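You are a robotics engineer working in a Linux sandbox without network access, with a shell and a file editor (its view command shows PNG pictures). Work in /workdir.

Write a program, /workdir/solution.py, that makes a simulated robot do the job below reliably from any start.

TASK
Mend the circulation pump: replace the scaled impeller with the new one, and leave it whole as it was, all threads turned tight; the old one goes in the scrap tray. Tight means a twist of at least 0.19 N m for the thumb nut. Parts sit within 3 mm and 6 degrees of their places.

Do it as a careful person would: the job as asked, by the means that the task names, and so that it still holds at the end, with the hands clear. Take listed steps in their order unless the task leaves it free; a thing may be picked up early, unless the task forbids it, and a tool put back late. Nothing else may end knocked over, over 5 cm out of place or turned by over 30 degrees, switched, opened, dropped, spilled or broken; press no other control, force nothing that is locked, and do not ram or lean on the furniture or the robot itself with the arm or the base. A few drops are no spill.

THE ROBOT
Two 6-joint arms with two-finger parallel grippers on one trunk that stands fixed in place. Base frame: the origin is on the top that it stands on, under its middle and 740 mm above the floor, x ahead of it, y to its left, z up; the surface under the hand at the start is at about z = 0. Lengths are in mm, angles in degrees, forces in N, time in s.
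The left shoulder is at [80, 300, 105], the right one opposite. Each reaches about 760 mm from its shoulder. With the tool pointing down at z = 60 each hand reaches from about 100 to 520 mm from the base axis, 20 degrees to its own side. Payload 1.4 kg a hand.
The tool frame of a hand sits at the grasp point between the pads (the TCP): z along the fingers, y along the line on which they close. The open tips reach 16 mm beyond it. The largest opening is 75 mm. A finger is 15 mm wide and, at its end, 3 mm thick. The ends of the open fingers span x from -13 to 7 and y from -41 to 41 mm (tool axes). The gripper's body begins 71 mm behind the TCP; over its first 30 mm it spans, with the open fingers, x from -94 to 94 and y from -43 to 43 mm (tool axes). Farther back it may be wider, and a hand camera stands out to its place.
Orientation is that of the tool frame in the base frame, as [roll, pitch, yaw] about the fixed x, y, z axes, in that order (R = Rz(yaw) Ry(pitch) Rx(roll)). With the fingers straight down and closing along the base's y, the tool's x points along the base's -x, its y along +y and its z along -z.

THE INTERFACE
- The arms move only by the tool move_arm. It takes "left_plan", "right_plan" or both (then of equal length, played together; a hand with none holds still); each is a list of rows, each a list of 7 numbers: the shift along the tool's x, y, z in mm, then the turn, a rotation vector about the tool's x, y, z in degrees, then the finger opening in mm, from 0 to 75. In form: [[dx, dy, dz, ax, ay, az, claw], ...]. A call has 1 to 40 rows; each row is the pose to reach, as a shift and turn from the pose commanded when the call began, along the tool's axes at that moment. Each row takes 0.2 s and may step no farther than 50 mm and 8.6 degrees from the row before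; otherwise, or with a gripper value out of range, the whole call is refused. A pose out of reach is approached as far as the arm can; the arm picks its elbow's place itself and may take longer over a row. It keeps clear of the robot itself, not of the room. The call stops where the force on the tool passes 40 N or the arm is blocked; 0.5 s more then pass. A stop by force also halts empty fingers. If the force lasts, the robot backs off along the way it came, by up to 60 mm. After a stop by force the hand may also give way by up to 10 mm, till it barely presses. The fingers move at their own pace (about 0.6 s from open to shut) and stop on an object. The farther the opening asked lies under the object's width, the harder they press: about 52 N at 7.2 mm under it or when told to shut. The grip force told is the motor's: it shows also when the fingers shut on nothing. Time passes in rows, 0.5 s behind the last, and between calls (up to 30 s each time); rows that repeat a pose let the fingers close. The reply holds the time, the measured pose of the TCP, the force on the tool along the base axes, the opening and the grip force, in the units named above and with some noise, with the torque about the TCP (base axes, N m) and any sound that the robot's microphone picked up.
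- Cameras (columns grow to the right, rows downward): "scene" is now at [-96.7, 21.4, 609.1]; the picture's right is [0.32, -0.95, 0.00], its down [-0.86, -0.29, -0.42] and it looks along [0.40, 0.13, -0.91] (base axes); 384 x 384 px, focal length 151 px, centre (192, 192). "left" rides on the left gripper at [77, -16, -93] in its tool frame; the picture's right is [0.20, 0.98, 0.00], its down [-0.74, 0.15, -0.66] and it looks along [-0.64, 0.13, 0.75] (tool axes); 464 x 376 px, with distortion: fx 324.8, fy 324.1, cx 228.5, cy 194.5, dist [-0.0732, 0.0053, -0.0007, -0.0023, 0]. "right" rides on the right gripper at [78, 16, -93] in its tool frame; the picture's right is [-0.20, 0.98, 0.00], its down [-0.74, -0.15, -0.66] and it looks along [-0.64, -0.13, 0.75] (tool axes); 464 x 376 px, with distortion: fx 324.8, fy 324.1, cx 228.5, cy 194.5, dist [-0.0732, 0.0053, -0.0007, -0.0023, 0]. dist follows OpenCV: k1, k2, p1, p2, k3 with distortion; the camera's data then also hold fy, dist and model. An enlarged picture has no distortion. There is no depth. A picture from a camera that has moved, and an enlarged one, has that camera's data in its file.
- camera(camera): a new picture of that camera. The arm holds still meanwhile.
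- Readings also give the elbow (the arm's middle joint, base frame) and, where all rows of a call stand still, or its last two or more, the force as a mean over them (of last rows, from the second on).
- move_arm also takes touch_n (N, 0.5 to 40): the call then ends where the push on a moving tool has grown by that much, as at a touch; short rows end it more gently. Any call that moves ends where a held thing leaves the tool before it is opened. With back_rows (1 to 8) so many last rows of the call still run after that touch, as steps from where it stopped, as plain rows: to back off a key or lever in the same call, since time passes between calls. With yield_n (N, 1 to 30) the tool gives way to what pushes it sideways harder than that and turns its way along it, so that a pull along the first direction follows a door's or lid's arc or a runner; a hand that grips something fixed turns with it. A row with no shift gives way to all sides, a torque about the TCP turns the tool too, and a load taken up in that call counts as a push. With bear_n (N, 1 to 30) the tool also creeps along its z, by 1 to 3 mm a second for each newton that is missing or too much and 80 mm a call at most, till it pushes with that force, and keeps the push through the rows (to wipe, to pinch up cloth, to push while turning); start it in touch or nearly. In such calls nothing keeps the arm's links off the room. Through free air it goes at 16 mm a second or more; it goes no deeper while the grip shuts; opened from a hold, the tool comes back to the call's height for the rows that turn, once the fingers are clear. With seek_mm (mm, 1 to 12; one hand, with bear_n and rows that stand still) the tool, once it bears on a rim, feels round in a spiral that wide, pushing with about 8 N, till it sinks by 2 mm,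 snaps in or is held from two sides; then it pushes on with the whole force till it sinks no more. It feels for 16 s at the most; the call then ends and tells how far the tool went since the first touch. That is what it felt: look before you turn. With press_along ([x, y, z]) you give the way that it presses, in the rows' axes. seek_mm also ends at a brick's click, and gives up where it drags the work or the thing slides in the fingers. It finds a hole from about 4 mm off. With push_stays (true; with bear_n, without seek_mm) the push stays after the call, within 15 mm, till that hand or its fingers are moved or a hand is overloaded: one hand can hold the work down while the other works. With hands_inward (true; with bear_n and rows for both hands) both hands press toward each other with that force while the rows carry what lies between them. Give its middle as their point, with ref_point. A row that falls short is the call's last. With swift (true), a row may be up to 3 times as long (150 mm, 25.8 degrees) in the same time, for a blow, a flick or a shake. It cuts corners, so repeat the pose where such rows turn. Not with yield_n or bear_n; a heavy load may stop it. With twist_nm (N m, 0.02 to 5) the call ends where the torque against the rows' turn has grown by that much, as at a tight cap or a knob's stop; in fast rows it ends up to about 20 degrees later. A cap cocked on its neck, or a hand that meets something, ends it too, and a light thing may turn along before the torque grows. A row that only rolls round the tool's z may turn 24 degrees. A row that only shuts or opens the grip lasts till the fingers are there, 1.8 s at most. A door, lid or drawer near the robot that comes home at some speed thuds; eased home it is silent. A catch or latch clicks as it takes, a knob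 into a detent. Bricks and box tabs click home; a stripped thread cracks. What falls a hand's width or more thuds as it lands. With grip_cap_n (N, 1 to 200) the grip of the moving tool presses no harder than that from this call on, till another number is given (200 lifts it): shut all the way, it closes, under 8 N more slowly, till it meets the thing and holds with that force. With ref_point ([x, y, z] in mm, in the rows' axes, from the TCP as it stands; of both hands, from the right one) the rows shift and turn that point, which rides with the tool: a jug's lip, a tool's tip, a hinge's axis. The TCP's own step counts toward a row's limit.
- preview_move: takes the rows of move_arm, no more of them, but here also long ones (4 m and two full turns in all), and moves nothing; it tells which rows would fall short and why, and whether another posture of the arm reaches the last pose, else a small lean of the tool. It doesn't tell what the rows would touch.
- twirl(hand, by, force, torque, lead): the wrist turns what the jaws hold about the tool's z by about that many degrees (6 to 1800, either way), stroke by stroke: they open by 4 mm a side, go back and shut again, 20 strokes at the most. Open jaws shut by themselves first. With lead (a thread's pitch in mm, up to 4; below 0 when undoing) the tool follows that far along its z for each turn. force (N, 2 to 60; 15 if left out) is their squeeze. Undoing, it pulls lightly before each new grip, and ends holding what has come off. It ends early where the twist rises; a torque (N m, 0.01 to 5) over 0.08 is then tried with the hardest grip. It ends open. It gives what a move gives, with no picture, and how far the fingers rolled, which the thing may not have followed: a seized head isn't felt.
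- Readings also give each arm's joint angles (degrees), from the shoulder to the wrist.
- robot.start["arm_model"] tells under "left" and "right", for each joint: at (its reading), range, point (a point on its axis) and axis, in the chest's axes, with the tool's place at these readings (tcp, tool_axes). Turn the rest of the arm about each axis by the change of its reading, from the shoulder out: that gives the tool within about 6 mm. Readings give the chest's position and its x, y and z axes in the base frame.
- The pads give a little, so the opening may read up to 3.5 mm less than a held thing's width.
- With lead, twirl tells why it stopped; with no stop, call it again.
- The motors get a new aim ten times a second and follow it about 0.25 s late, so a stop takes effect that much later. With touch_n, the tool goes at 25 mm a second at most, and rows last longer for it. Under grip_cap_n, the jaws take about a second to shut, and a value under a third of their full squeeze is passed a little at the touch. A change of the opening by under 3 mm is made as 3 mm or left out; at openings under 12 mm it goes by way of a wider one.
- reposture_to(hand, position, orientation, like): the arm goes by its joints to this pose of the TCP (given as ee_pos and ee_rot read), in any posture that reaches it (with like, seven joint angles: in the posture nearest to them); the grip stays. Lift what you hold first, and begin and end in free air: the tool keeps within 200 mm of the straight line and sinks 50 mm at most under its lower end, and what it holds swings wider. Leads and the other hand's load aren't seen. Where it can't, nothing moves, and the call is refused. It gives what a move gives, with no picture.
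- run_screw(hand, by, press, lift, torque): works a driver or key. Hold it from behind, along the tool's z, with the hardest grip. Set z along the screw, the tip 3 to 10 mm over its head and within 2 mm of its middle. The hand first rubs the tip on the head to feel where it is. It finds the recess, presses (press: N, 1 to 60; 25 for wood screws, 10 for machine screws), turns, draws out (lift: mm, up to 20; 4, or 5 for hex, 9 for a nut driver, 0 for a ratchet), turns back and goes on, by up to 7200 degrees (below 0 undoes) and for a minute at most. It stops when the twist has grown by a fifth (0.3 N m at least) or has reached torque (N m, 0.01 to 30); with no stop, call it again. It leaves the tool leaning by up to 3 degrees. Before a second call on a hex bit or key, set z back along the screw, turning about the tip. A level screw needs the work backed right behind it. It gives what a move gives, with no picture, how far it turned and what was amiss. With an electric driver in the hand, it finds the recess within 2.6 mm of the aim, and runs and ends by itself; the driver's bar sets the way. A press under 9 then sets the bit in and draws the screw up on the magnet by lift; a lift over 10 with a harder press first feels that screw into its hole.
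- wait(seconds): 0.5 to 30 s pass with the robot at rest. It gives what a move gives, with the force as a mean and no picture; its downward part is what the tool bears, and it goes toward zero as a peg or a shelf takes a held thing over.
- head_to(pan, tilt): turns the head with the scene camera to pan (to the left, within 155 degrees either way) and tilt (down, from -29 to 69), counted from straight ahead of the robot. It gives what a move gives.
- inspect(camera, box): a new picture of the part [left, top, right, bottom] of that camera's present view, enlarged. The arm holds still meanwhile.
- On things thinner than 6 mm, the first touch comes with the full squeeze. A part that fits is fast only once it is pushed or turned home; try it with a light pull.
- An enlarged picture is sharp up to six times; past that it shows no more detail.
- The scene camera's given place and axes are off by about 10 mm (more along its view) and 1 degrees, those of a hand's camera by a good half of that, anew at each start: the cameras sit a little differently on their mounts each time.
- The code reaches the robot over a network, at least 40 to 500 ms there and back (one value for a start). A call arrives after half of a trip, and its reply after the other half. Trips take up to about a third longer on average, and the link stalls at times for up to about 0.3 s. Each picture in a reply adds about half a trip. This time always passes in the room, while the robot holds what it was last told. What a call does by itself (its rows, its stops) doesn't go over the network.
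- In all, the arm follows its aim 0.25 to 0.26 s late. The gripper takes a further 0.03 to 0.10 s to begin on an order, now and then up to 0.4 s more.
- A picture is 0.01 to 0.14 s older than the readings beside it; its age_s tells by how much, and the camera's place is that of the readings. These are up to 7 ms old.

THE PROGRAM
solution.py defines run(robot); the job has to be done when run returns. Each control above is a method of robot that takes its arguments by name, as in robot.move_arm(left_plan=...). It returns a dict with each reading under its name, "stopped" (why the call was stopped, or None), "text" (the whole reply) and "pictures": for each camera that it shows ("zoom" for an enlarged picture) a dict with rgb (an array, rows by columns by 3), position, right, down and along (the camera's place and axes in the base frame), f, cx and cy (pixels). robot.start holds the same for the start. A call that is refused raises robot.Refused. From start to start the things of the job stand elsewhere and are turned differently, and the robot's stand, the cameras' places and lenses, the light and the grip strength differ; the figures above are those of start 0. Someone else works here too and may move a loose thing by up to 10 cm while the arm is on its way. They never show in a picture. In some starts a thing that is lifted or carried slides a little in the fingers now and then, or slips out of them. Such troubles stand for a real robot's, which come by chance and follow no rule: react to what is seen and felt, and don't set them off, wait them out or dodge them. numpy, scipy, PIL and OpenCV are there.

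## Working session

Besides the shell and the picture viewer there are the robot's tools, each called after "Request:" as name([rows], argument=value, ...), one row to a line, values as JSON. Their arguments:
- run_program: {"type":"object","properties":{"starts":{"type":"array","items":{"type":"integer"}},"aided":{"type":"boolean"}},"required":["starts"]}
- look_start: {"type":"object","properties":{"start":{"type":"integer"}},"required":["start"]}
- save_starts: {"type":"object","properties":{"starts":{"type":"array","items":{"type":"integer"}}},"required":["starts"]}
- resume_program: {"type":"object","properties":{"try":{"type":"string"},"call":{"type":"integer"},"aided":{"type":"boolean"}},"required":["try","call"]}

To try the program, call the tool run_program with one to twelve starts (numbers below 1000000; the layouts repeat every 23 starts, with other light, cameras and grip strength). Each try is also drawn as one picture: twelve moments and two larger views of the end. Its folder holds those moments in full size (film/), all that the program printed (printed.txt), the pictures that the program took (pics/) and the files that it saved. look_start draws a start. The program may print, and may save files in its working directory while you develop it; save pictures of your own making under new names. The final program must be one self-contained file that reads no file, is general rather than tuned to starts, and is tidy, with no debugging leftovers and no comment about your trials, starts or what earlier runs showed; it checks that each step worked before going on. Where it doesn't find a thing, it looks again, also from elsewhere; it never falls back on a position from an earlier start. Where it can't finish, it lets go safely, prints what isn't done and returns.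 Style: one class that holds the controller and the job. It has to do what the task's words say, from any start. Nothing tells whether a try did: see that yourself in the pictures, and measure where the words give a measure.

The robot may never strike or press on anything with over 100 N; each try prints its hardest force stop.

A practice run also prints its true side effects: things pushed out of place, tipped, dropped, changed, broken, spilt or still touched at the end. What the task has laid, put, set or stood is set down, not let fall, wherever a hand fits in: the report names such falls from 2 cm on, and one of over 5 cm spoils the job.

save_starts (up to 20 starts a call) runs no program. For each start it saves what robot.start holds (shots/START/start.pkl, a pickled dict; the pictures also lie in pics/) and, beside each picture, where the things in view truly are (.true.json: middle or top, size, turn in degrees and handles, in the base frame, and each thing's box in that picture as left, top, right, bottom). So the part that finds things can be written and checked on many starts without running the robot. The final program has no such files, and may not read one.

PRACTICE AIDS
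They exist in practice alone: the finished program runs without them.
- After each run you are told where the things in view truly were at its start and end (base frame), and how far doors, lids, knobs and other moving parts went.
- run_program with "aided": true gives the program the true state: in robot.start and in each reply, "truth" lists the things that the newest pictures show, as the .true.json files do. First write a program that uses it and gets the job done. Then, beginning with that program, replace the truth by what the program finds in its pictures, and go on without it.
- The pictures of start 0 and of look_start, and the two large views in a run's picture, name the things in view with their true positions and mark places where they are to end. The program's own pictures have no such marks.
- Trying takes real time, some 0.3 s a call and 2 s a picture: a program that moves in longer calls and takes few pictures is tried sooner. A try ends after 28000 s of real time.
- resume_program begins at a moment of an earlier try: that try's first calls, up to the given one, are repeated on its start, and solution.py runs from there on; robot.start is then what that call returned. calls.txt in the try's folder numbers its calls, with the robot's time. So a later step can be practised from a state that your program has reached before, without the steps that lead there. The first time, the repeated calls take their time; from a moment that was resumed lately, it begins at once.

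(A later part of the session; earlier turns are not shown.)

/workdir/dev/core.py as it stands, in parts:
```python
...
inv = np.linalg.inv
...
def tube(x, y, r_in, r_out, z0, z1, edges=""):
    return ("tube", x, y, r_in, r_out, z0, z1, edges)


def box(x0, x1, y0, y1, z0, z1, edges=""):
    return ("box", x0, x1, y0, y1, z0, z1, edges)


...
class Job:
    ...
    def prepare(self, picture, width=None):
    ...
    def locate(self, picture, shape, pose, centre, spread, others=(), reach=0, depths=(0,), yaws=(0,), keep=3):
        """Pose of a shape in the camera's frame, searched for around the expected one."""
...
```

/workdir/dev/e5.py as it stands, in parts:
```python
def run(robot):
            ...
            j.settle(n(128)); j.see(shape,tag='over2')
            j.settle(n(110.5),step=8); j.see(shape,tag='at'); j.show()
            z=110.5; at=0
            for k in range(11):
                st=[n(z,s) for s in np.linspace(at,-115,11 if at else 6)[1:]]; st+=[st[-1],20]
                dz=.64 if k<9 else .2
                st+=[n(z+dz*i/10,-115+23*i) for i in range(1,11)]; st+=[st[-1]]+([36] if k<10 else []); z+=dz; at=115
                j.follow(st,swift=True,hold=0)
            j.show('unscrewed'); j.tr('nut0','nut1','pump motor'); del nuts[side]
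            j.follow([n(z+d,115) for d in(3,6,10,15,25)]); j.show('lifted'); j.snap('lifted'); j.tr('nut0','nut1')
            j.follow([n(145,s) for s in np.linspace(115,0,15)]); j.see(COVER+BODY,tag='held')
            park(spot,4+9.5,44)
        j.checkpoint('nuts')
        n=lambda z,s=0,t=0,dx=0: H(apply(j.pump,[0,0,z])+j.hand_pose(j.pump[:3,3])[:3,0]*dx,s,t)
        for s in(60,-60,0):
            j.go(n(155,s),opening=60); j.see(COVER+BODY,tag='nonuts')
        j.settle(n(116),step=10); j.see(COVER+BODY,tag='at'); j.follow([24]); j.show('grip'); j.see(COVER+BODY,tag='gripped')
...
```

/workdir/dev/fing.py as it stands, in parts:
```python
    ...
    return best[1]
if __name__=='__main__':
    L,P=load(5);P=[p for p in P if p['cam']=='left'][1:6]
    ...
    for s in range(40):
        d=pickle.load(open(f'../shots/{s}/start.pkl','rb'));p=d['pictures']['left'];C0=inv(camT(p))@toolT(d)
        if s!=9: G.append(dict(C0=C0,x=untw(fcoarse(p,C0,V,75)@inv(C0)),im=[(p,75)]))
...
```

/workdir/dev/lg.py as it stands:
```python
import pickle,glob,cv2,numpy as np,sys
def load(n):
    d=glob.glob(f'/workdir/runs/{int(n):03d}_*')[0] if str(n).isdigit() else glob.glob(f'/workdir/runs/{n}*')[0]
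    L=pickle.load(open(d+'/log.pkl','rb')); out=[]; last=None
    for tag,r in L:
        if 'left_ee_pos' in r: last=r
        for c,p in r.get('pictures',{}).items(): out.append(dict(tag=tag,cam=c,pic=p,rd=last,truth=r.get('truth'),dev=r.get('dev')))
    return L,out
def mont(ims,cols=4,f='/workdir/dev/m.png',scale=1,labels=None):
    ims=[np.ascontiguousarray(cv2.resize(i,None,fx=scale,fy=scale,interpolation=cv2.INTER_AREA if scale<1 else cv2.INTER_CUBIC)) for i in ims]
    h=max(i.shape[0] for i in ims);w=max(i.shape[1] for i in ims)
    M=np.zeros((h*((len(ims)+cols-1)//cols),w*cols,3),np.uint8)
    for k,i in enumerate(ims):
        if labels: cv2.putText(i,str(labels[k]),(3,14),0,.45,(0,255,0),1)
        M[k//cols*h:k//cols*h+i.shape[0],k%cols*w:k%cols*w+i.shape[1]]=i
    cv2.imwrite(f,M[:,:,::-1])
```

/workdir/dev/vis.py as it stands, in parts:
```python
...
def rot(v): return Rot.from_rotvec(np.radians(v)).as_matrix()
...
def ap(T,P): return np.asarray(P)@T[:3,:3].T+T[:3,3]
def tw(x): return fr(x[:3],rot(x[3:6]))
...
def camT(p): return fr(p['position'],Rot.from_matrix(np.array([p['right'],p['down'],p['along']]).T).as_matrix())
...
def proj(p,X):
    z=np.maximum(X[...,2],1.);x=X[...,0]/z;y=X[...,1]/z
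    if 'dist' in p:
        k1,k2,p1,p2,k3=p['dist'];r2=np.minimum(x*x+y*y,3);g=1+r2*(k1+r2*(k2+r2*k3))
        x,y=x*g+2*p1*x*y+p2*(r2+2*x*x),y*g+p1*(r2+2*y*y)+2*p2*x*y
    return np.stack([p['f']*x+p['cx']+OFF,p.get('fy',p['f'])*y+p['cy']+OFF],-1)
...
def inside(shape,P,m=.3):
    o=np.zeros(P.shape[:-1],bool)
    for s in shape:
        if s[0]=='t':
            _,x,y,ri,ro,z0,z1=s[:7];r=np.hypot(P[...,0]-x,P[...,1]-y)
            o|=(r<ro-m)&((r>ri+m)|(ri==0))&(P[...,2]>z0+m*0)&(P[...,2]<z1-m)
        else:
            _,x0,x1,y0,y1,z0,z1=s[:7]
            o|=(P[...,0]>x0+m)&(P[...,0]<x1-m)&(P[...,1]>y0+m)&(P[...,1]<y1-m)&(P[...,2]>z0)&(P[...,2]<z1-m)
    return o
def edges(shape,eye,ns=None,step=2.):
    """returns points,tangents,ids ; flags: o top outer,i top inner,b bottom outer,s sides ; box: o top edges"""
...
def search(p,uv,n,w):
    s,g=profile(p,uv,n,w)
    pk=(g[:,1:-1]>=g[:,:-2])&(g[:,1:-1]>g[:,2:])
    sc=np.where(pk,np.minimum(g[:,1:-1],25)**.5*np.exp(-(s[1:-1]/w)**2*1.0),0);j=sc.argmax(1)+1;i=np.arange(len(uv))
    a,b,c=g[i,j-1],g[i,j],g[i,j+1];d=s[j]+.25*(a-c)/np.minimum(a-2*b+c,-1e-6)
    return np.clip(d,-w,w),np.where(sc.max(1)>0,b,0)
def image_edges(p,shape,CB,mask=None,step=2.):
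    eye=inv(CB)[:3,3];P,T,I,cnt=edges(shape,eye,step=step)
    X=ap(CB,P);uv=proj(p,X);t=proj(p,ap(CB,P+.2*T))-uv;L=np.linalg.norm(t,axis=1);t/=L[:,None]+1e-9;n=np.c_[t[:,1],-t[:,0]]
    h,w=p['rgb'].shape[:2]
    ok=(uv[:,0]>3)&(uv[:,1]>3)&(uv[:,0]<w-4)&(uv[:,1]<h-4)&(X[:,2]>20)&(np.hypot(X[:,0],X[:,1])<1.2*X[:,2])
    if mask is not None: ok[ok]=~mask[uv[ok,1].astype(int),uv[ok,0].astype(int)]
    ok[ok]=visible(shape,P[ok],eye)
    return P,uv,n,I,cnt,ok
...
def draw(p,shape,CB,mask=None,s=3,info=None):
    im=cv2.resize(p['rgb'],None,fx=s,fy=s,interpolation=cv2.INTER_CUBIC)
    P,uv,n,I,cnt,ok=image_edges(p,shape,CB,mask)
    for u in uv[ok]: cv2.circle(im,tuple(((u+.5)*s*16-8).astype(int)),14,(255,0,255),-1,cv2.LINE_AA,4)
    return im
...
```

View /workdir/dev/m.png

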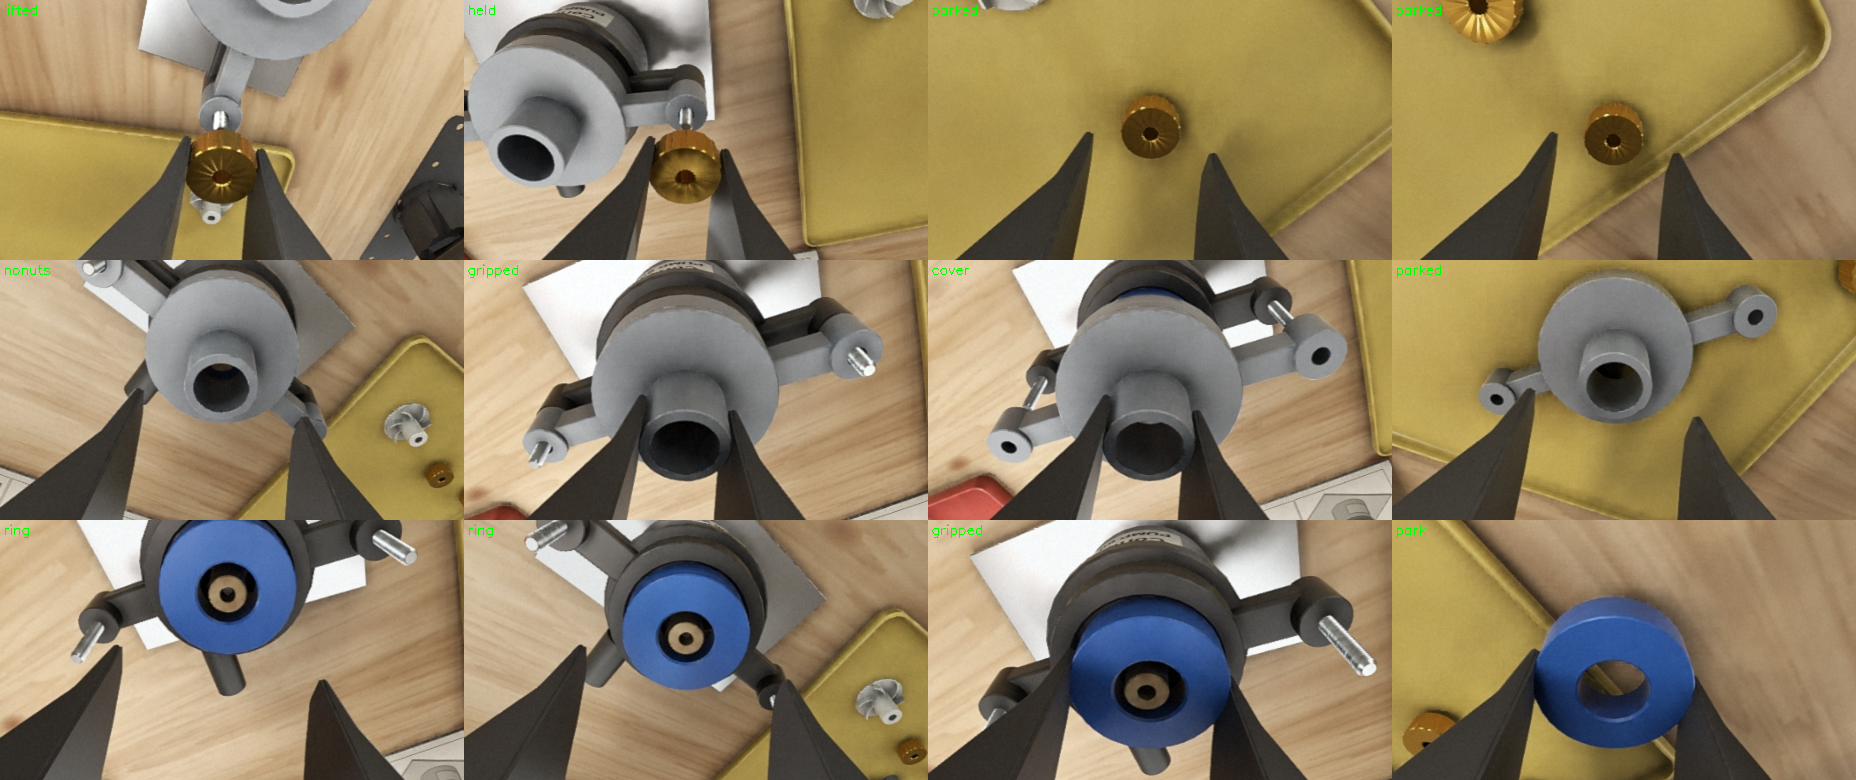

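View /workdir/dev/m2.png

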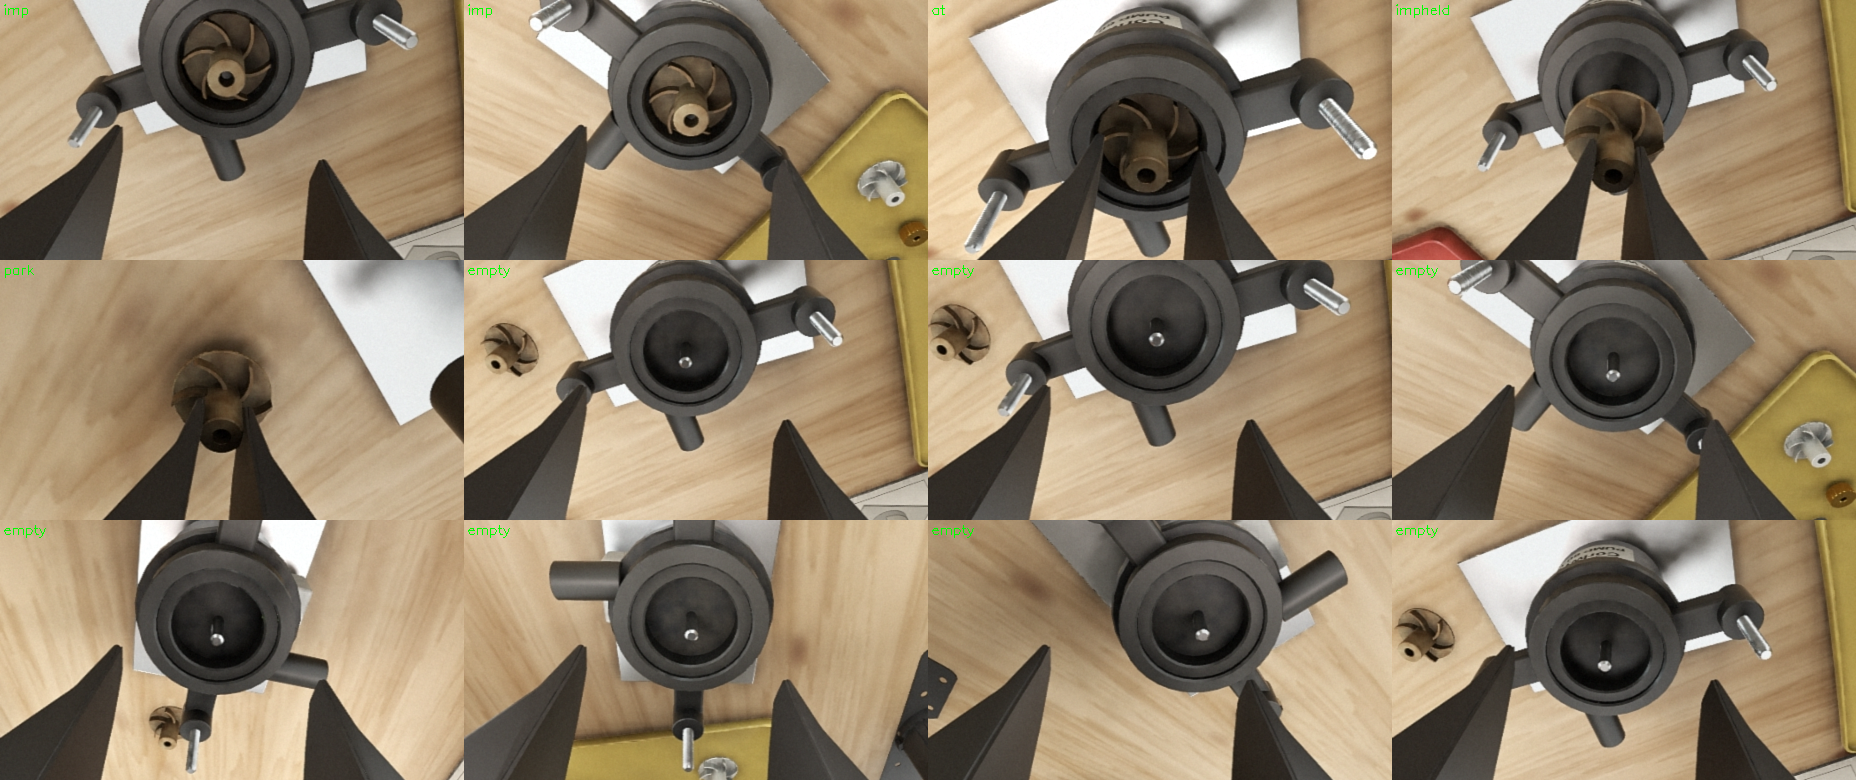

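```bash
cd /workdir/dev; sed -i "s/s\[0\]=='t'/s[0][0]=='t'/g" vis.py; cat > ba2.py <<'E'
from vis import *
from lg import *
from core import Job,tube,box,moved
J=Job.__new__(Job)
D=dict(rn=12.65,rh=3,so=16,si=11.9,rd=37.9,zd=101,aw=8.2,za=92,px=85,py=55,pz=4.5,er=10,eh=3.5,ez=101,
 ho=38,hr=30,hc=24,zr=79,fo=42,fz=70,lr=10,lz=81,bw=8,bz=74,sr=2.9,sz=113,ar=2.5,az=90,ro=29,ri=13,uo=8,ui=3,io=21,iz=70,zs=129,hz=82)
def body(d,inner=True):
    s=[box(-d['px'],d['px'],-d['py'],d['py'],0,d['pz'],'xy'),tube(0,0,0,36,4,66),tube(0,0,35,d['fo'],60,d['fz'],'o'),
      tube(0,0,d['hr'],d['ho'],66,d['hz'],'oi'),tube(0,0,d['hc'],d['hr']+1,66,d['zr'],'i'),tube(0,0,0,d['ar'],66,d['az'],'os'),
      box(-60,-36,-d['bw'],d['bw'],64,d['bz'],'x'),box(36,60,-d['bw'],d['bw'],64,d['bz'],'x'),box(10,30,30,66,60,80),box(-20,20,30,50,20,55)]
    for k in(-68,68): s+=[tube(k,0,0,d['lr'],64,d['lz'],'os'),tube(k,0,0,d['sr'],d['lz'],d['sz'],'os')]
    return s
def cover(d): return [tube(0,0,d['si'],d['so'],d['zd'],d['zs'],'ois'),tube(0,0,12,d['rd'],82,d['zd'],'o'),box(-60,-30,-d['aw'],d['aw'],82,d['za'],'x'),box(30,60,-d['aw'],d['aw'],82,d['za'],'x')]+[tube(k,0,d['eh'],d['er'],82,d['ez'],'ois') for k in(-68,68)]
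def nuts(d): return [tube(k,0,d['rh'],d['rn'],101,117,'ois') for k in(-68,68)]
def ring(d): return [tube(0,0,d['ri'],d['ro'],79,96,'ois')]
def imp(d): return [tube(0,0,d['ui'],d['uo'],70,96,'ois'),tube(0,0,0,d['io'],68,d['iz'],'')]
SH=dict(w=lambda d:body(d)+cover(d)+nuts(d),c=lambda d:body(d)+cover(d),r=lambda d:body(d)+ring(d)+imp(d),i=lambda d:body(d)+imp(d),e=body)
if __name__=='__main__':
    L,P=load(9);P=[p for p in P if p['dev']];V=[]
    for kind,idx in(('w',[1,2,3,4]),('c',[16,17,18,19]),('r',[24,25,26,27,28,29]),('i',[35,36,37,38,39,40,42]),('e',range(47,54))):
        for i in idx:
            p=P[i];dv=p['dev'];J.mount=dv['mount'];pic=J.prepare(p['pic'],dv['width'])
            CB,sh,_=J.locate(pic,SH[kind](D),dv['mount']@inv(dv['tool'])@dv['pump'],(0,0,90),[5,5,5,2,2,2],reach=25,depths=(-3,0,3));V.append([pic,CB,SH[kind],kind])
    keys=[k for k in D if k not in('io','iz','sz')];nk=len(keys)
    for w in(6,5,4,3,2,2):
        obs=[]
        for p,CB,sh,_ in V:
            Pp,uv,n,I,cnt,ok=image_edges(p,sh(D),CB,p['hidden']);d,g=search(p,uv[ok],n[ok],w)
            obs.append((cnt,ok,uv[ok]+n[ok]*d[:,None],n[ok],np.clip((g-1.5)/6,0,1),I[ok]))
        for it in range(2):
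            H=np.eye(nk+6*len(V))*.01;g=np.zeros(len(H));R=[]
            for k,((p,CB,sh,_),(cnt,ok,q,n,wt,I)) in enumerate(zip(V,obs)):
                def f(x):
                    d=dict(D)
                    for a,b in zip(keys,x): d[a]+=b
                    C=CB@tw(x[nk:]);return ((proj(p,ap(C,edges(sh(d),inv(C)[:3,3],cnt)[0][ok]))-q)*n).sum(1)
                r=f(np.zeros(nk+6));Jc=np.stack([(f(1e-3*e)-r)/1e-3 for e in np.eye(nk+6)],1);W=wt/(1+(r/(w*.3))**2)**1.5
                ix=np.r_[:nk,nk+6*k:nk+6*k+6];H[np.ix_(ix,ix)]+=Jc.T@(Jc*W[:,None]);g[ix]+=Jc.T@(W*r);R.append(r)
            x=-np.linalg.solve(H,g)
            for a,b in zip(keys,x): D[a]+=b
            for k,v in enumerate(V): v[1]=v[1]@tw(x[nk+6*k:][:6])
    print({k:round(float(v),2) for k,v in D.items()},np.median(abs(np.concatenate(R))))
    for kind in 'wcrie':
        I=np.concatenate([o[5] for o,v in zip(obs,V) if v[3]==kind]);G=np.concatenate([(abs(r)<.8)&(o[4]>.15) for o,r,v in zip(obs,R,V) if v[3]==kind])
        print(kind,{str(i):round(float(G[I==i].mean()),1) for i in np.unique(I) if (I==i).sum()>20})
    mont([draw(V[i][0],V[i][2](D),V[i][1],V[i][0]['hidden'],2)[:440] for i in(7,10,20,24)],2)
E
time python3 ba2.py
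```

```text
{'rn': 12.58, 'rh': 3.08, 'so': 16.06, 'si': 11.81, 'rd': 37.85, 'zd': 100.85, 'aw': 8.44, 'za': 91.73, 'px': 84.41, 'py': 54.54, 'pz': 6.09, 'er': 9.86, 'eh': 3.66, 'ez': 101.06, 'ho': 37.86, 'hr': 30.51, 'hc': 23.1, 'zr': 77.94, 'fo': 42.83, 'fz': 67.16, 'lr': 9.83, 'lz': 82.14, 'bw': 7.97, 'bz': 72.82, 'sr': 2.65, 'sz': 113.0, 'ar': 2.97, 'az': 89.05, 'ro': 29.0, 'ri': 12.72, 'uo': 8.08, 'ui': 3.18, 'io': 21.0, 'iz': 70.0, 'zs': 128.96, 'hz': 81.94} 0.33144078111999264
w {'0x': 1.0, '0y': 0.9, '10o': 0.9, '10s': 1.0, '11o': 0.6, '13o': 0.6, '14i': 1.0, '14o': 0.7, '14s': 0.9, '15o': 0.9, '16x': 0.7, '17x': 0.6, '20i': 1.0, '20o': 0.9, '20s': 0.6, '21i': 0.8, '21o': 0.9, '21s': 0.8, '2o': 0.8, '3o': 0.9, '6x': 0.7}
c {'0x': 0.9, '0y': 0.8, '10o': 0.8, '10s': 0.9, '11o': 0.4, '11s': 0.7, '12o': 0.8, '12s': 1.0, '13o': 0.4, '13s': 0.7, '14i': 1.0, '14o': 0.7, '14s': 0.9, '15o': 0.8, '16x': 0.5, '17x': 0.6, '18i': 0.4, '18o': 0.8, '18s': 0.6, '19i': 0.7, '19o': 0.9, '19s': 0.9, '2o': 0.7, '3o': 0.9, '6x': 0.5, '7x': 0.7}
r {'0x': 0.9, '0y': 0.8, '10o': 0.9, '10s': 0.8, '11o': 0.6, '11s': 0.7, '12o': 0.8, '12s': 0.8, '13o': 0.6, '13s': 0.6, '14i': 0.9, '14o': 0.9, '14s': 0.9, '15i': 1.0, '15o': 1.0, '15s': 0.6, '2o': 0.8, '3i': 0.9, '3o': 0.7, '5o': 0.4, '6x': 0.8, '7x': 0.8}
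i {'0x': 0.9, '0y': 0.9, '10o': 0.8, '10s': 0.8, '11o': 0.5, '11s': 0.7, '12o': 0.8, '12s': 0.9, '13o': 0.6, '13s': 0.5, '14i': 1.0, '14o': 0.9, '14s': 0.7, '2o': 0.8, '3i': 0.6, '3o': 0.8, '4i': 0.7, '5o': 0.3, '6x': 0.8, '7x': 0.7}
e {'0x': 0.9, '0y': 0.8, '10o': 0.8, '10s': 0.8, '11o': 0.5, '11s': 0.7, '12o': 0.7, '12s': 0.7, '13o': 0.5, '13s': 0.7, '2o': 0.7, '3i': 0.5, '3o': 0.8, '4i': 0.9, '5o': 1.0, '5s': 0.6, '6x': 0.7, '7x': 0.7}
real	0m23.955s
user	0m23.140s
sys	0m0.494s
```

View /workdir/dev/m.png

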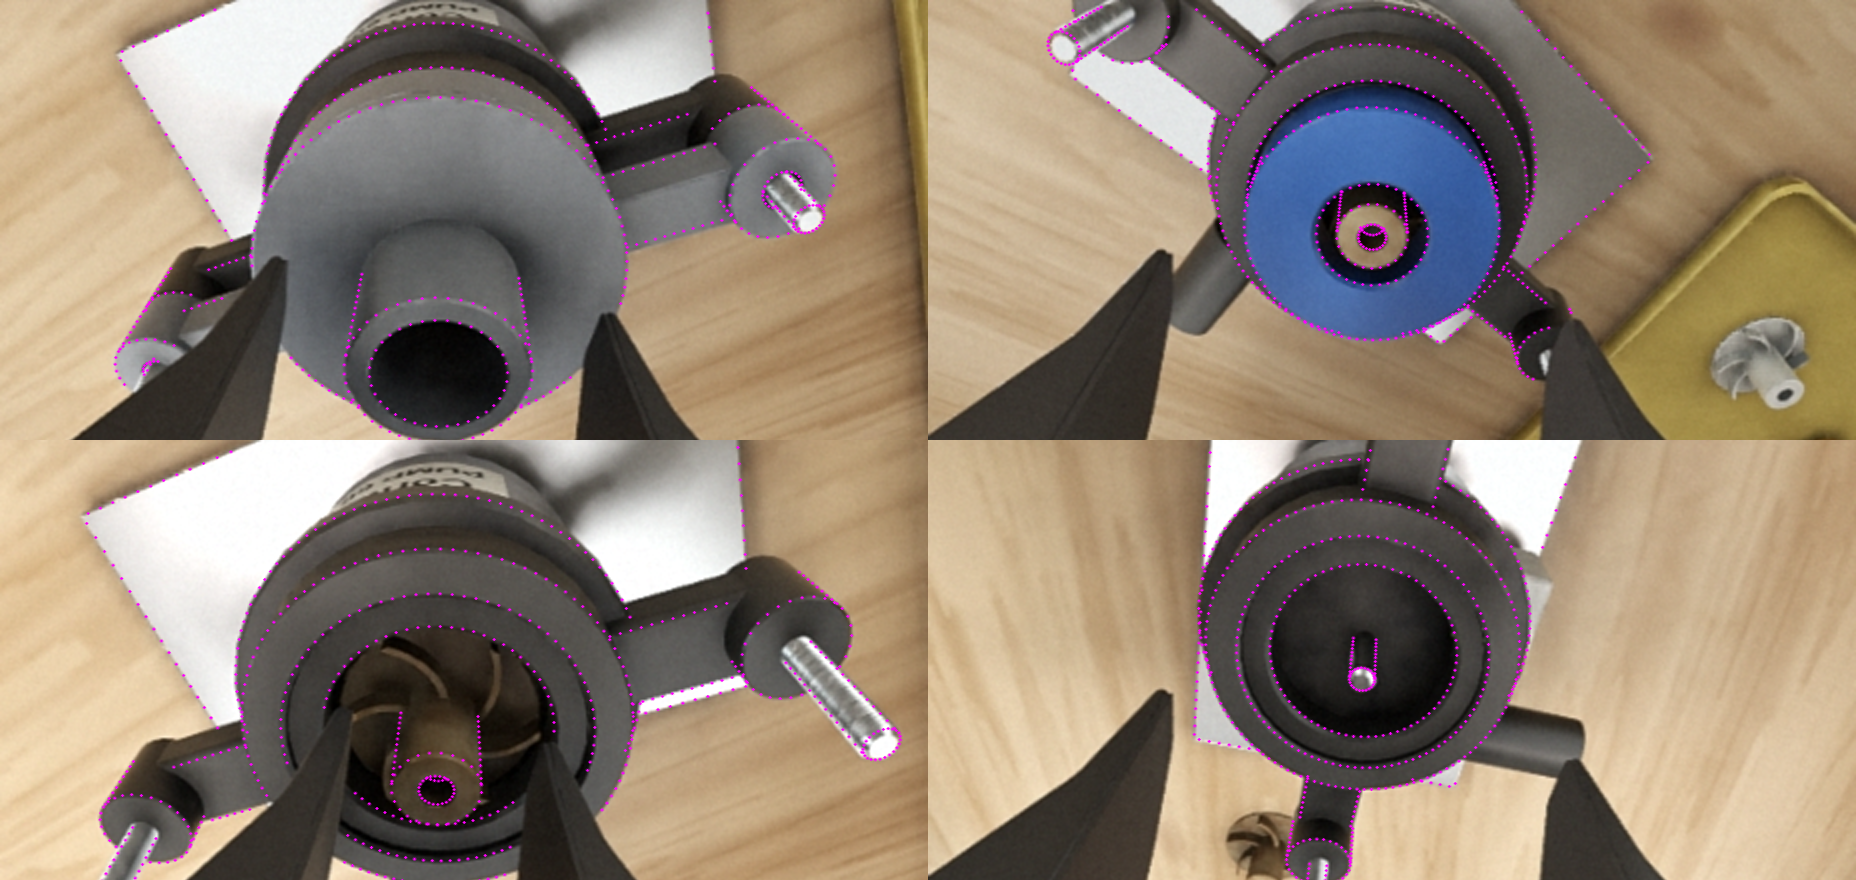

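```bash
cd /workdir/dev
cat > lay2.py <<'E'
from vis import *
from lg import *
import json
ims=[]
S=3.2
xs=np.arange(760,-160,-S);ys=np.arange(860,-360,-S)
for s in (0,1,2,3,4,5,6,7,9,11,12,14,16,17,20,22):
    d=pickle.load(open(f'../shots/{s}/start.pkl','rb'));p=d['pictures']['scene']
    X=np.stack([*np.meshgrid(xs,ys,indexing='ij'),np.zeros((len(xs),len(ys)))],-1)
    uv=proj(p,ap(inv(camT(p)),X)).astype(np.float32);im=cv2.remap(p['rgb'],uv[...,0],uv[...,1],cv2.INTER_CUBIC)
    px=lambda q:(int((860-q[1])/S),int((760-q[0])/S))
    for r in(200,400): cv2.circle(im,px((60,300)),int(r/S),(0,255,255),1)
    for t in json.load(open(f'../shots/{s}/pics/000_right.true.json'))['things']+json.load(open(f'../shots/{s}/pics/000_scene.true.json'))['things']:
        if t['name'] in('pump motor','parts tray','scrap tray','leaflet','new impeller'):
            c=np.array(t['centre'][:2]);R=rot([0,0,t['yaw']])[:2,:2];h=np.array(t['size'][:2])/2
            cv2.polylines(im,[np.array([px(c+R@(h*k)) for k in([1,1],[1,-1],[-1,-1],[-1,1])])],True,(255,0,255),1)
    cv2.putText(im,str(s),(4,20),0,.7,(0,255,0),2);ims.append(im)
mont(ims,4)
E
python3 lay2.py
```

```text
(no output)
```

View /workdir/dev/m.png

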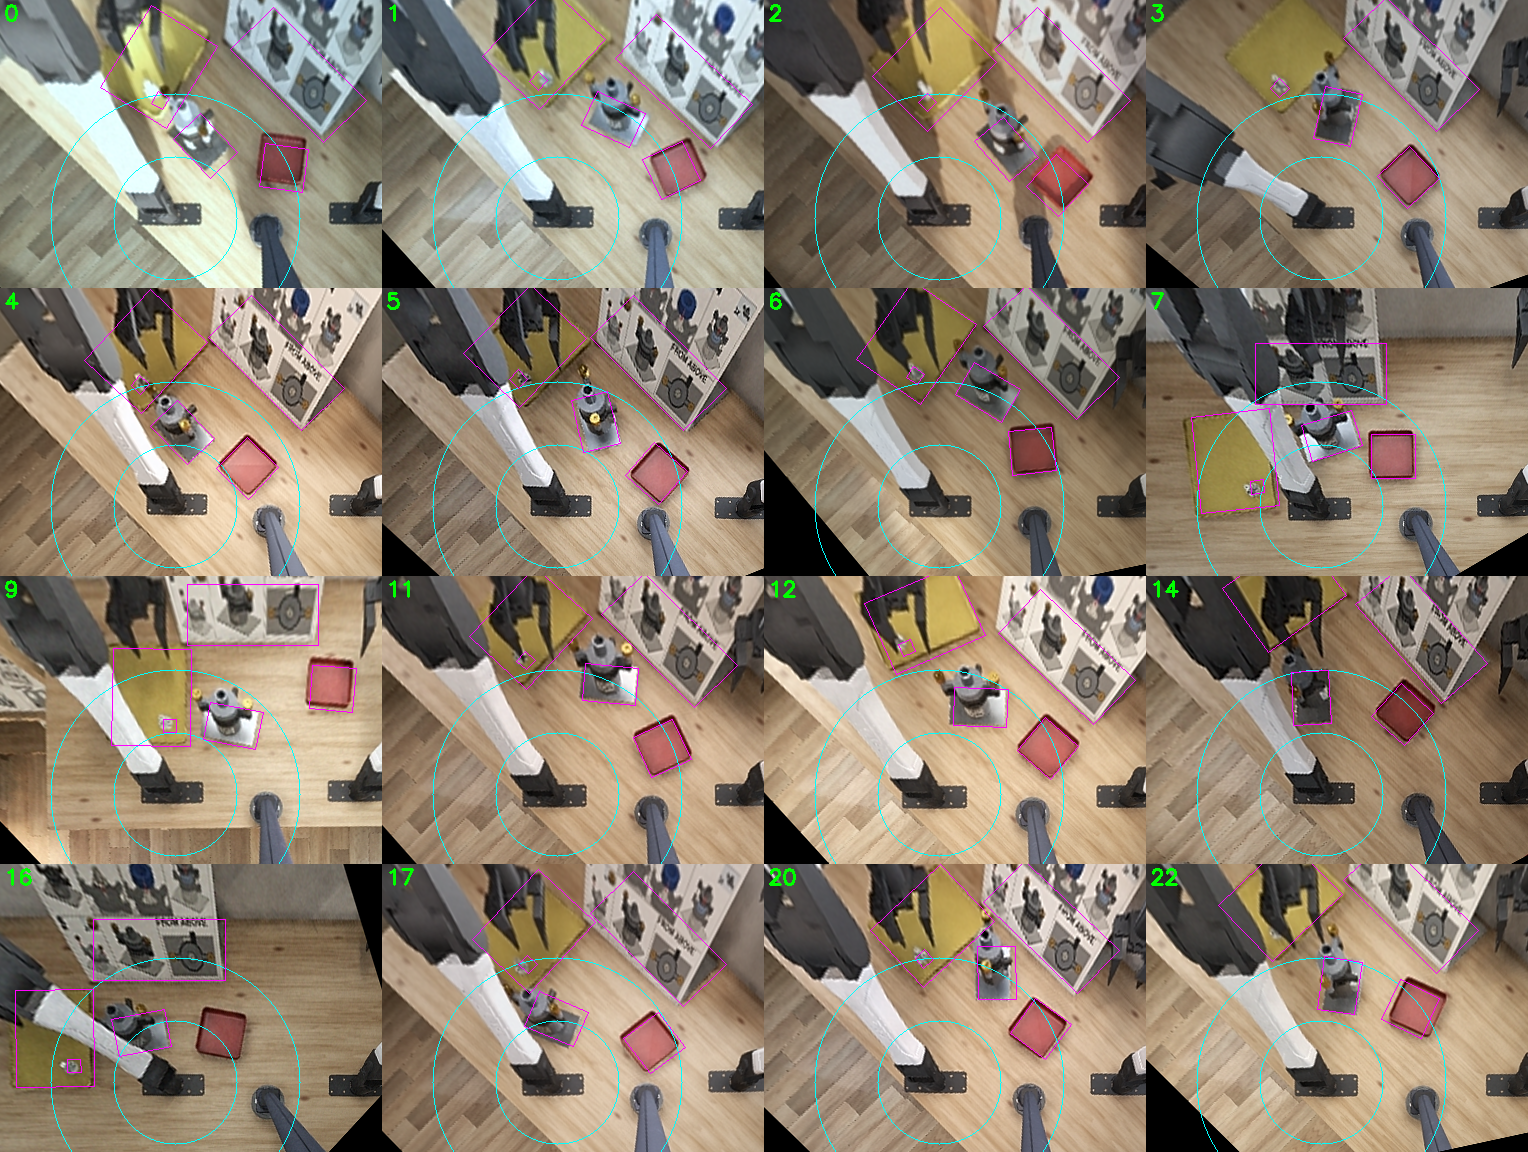

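```bash
cd /workdir; ls; ls dev runs; nproc; free -g
```

```text
dev
pics
runs
shots
solution.py
start0
dev:
CT9.npy
V.npy
ba1.py
ba2.py
base0.py
build.py
core.py
e1.py
e2.py
e3.py
e4.py
e5.py
err1.py
fing.py
kin.py
lay.py
lay2.py
lg.py
m.png
m2.png
vis.py
x0.py

runs:
003_start0
004_start9
005_start9
006_start9
007_start9
008_start9
009_start9
2
               total        used        free      shared  buff/cache   available
Mem:               3           0           3           0           0           3
Swap:              0           0           0
```

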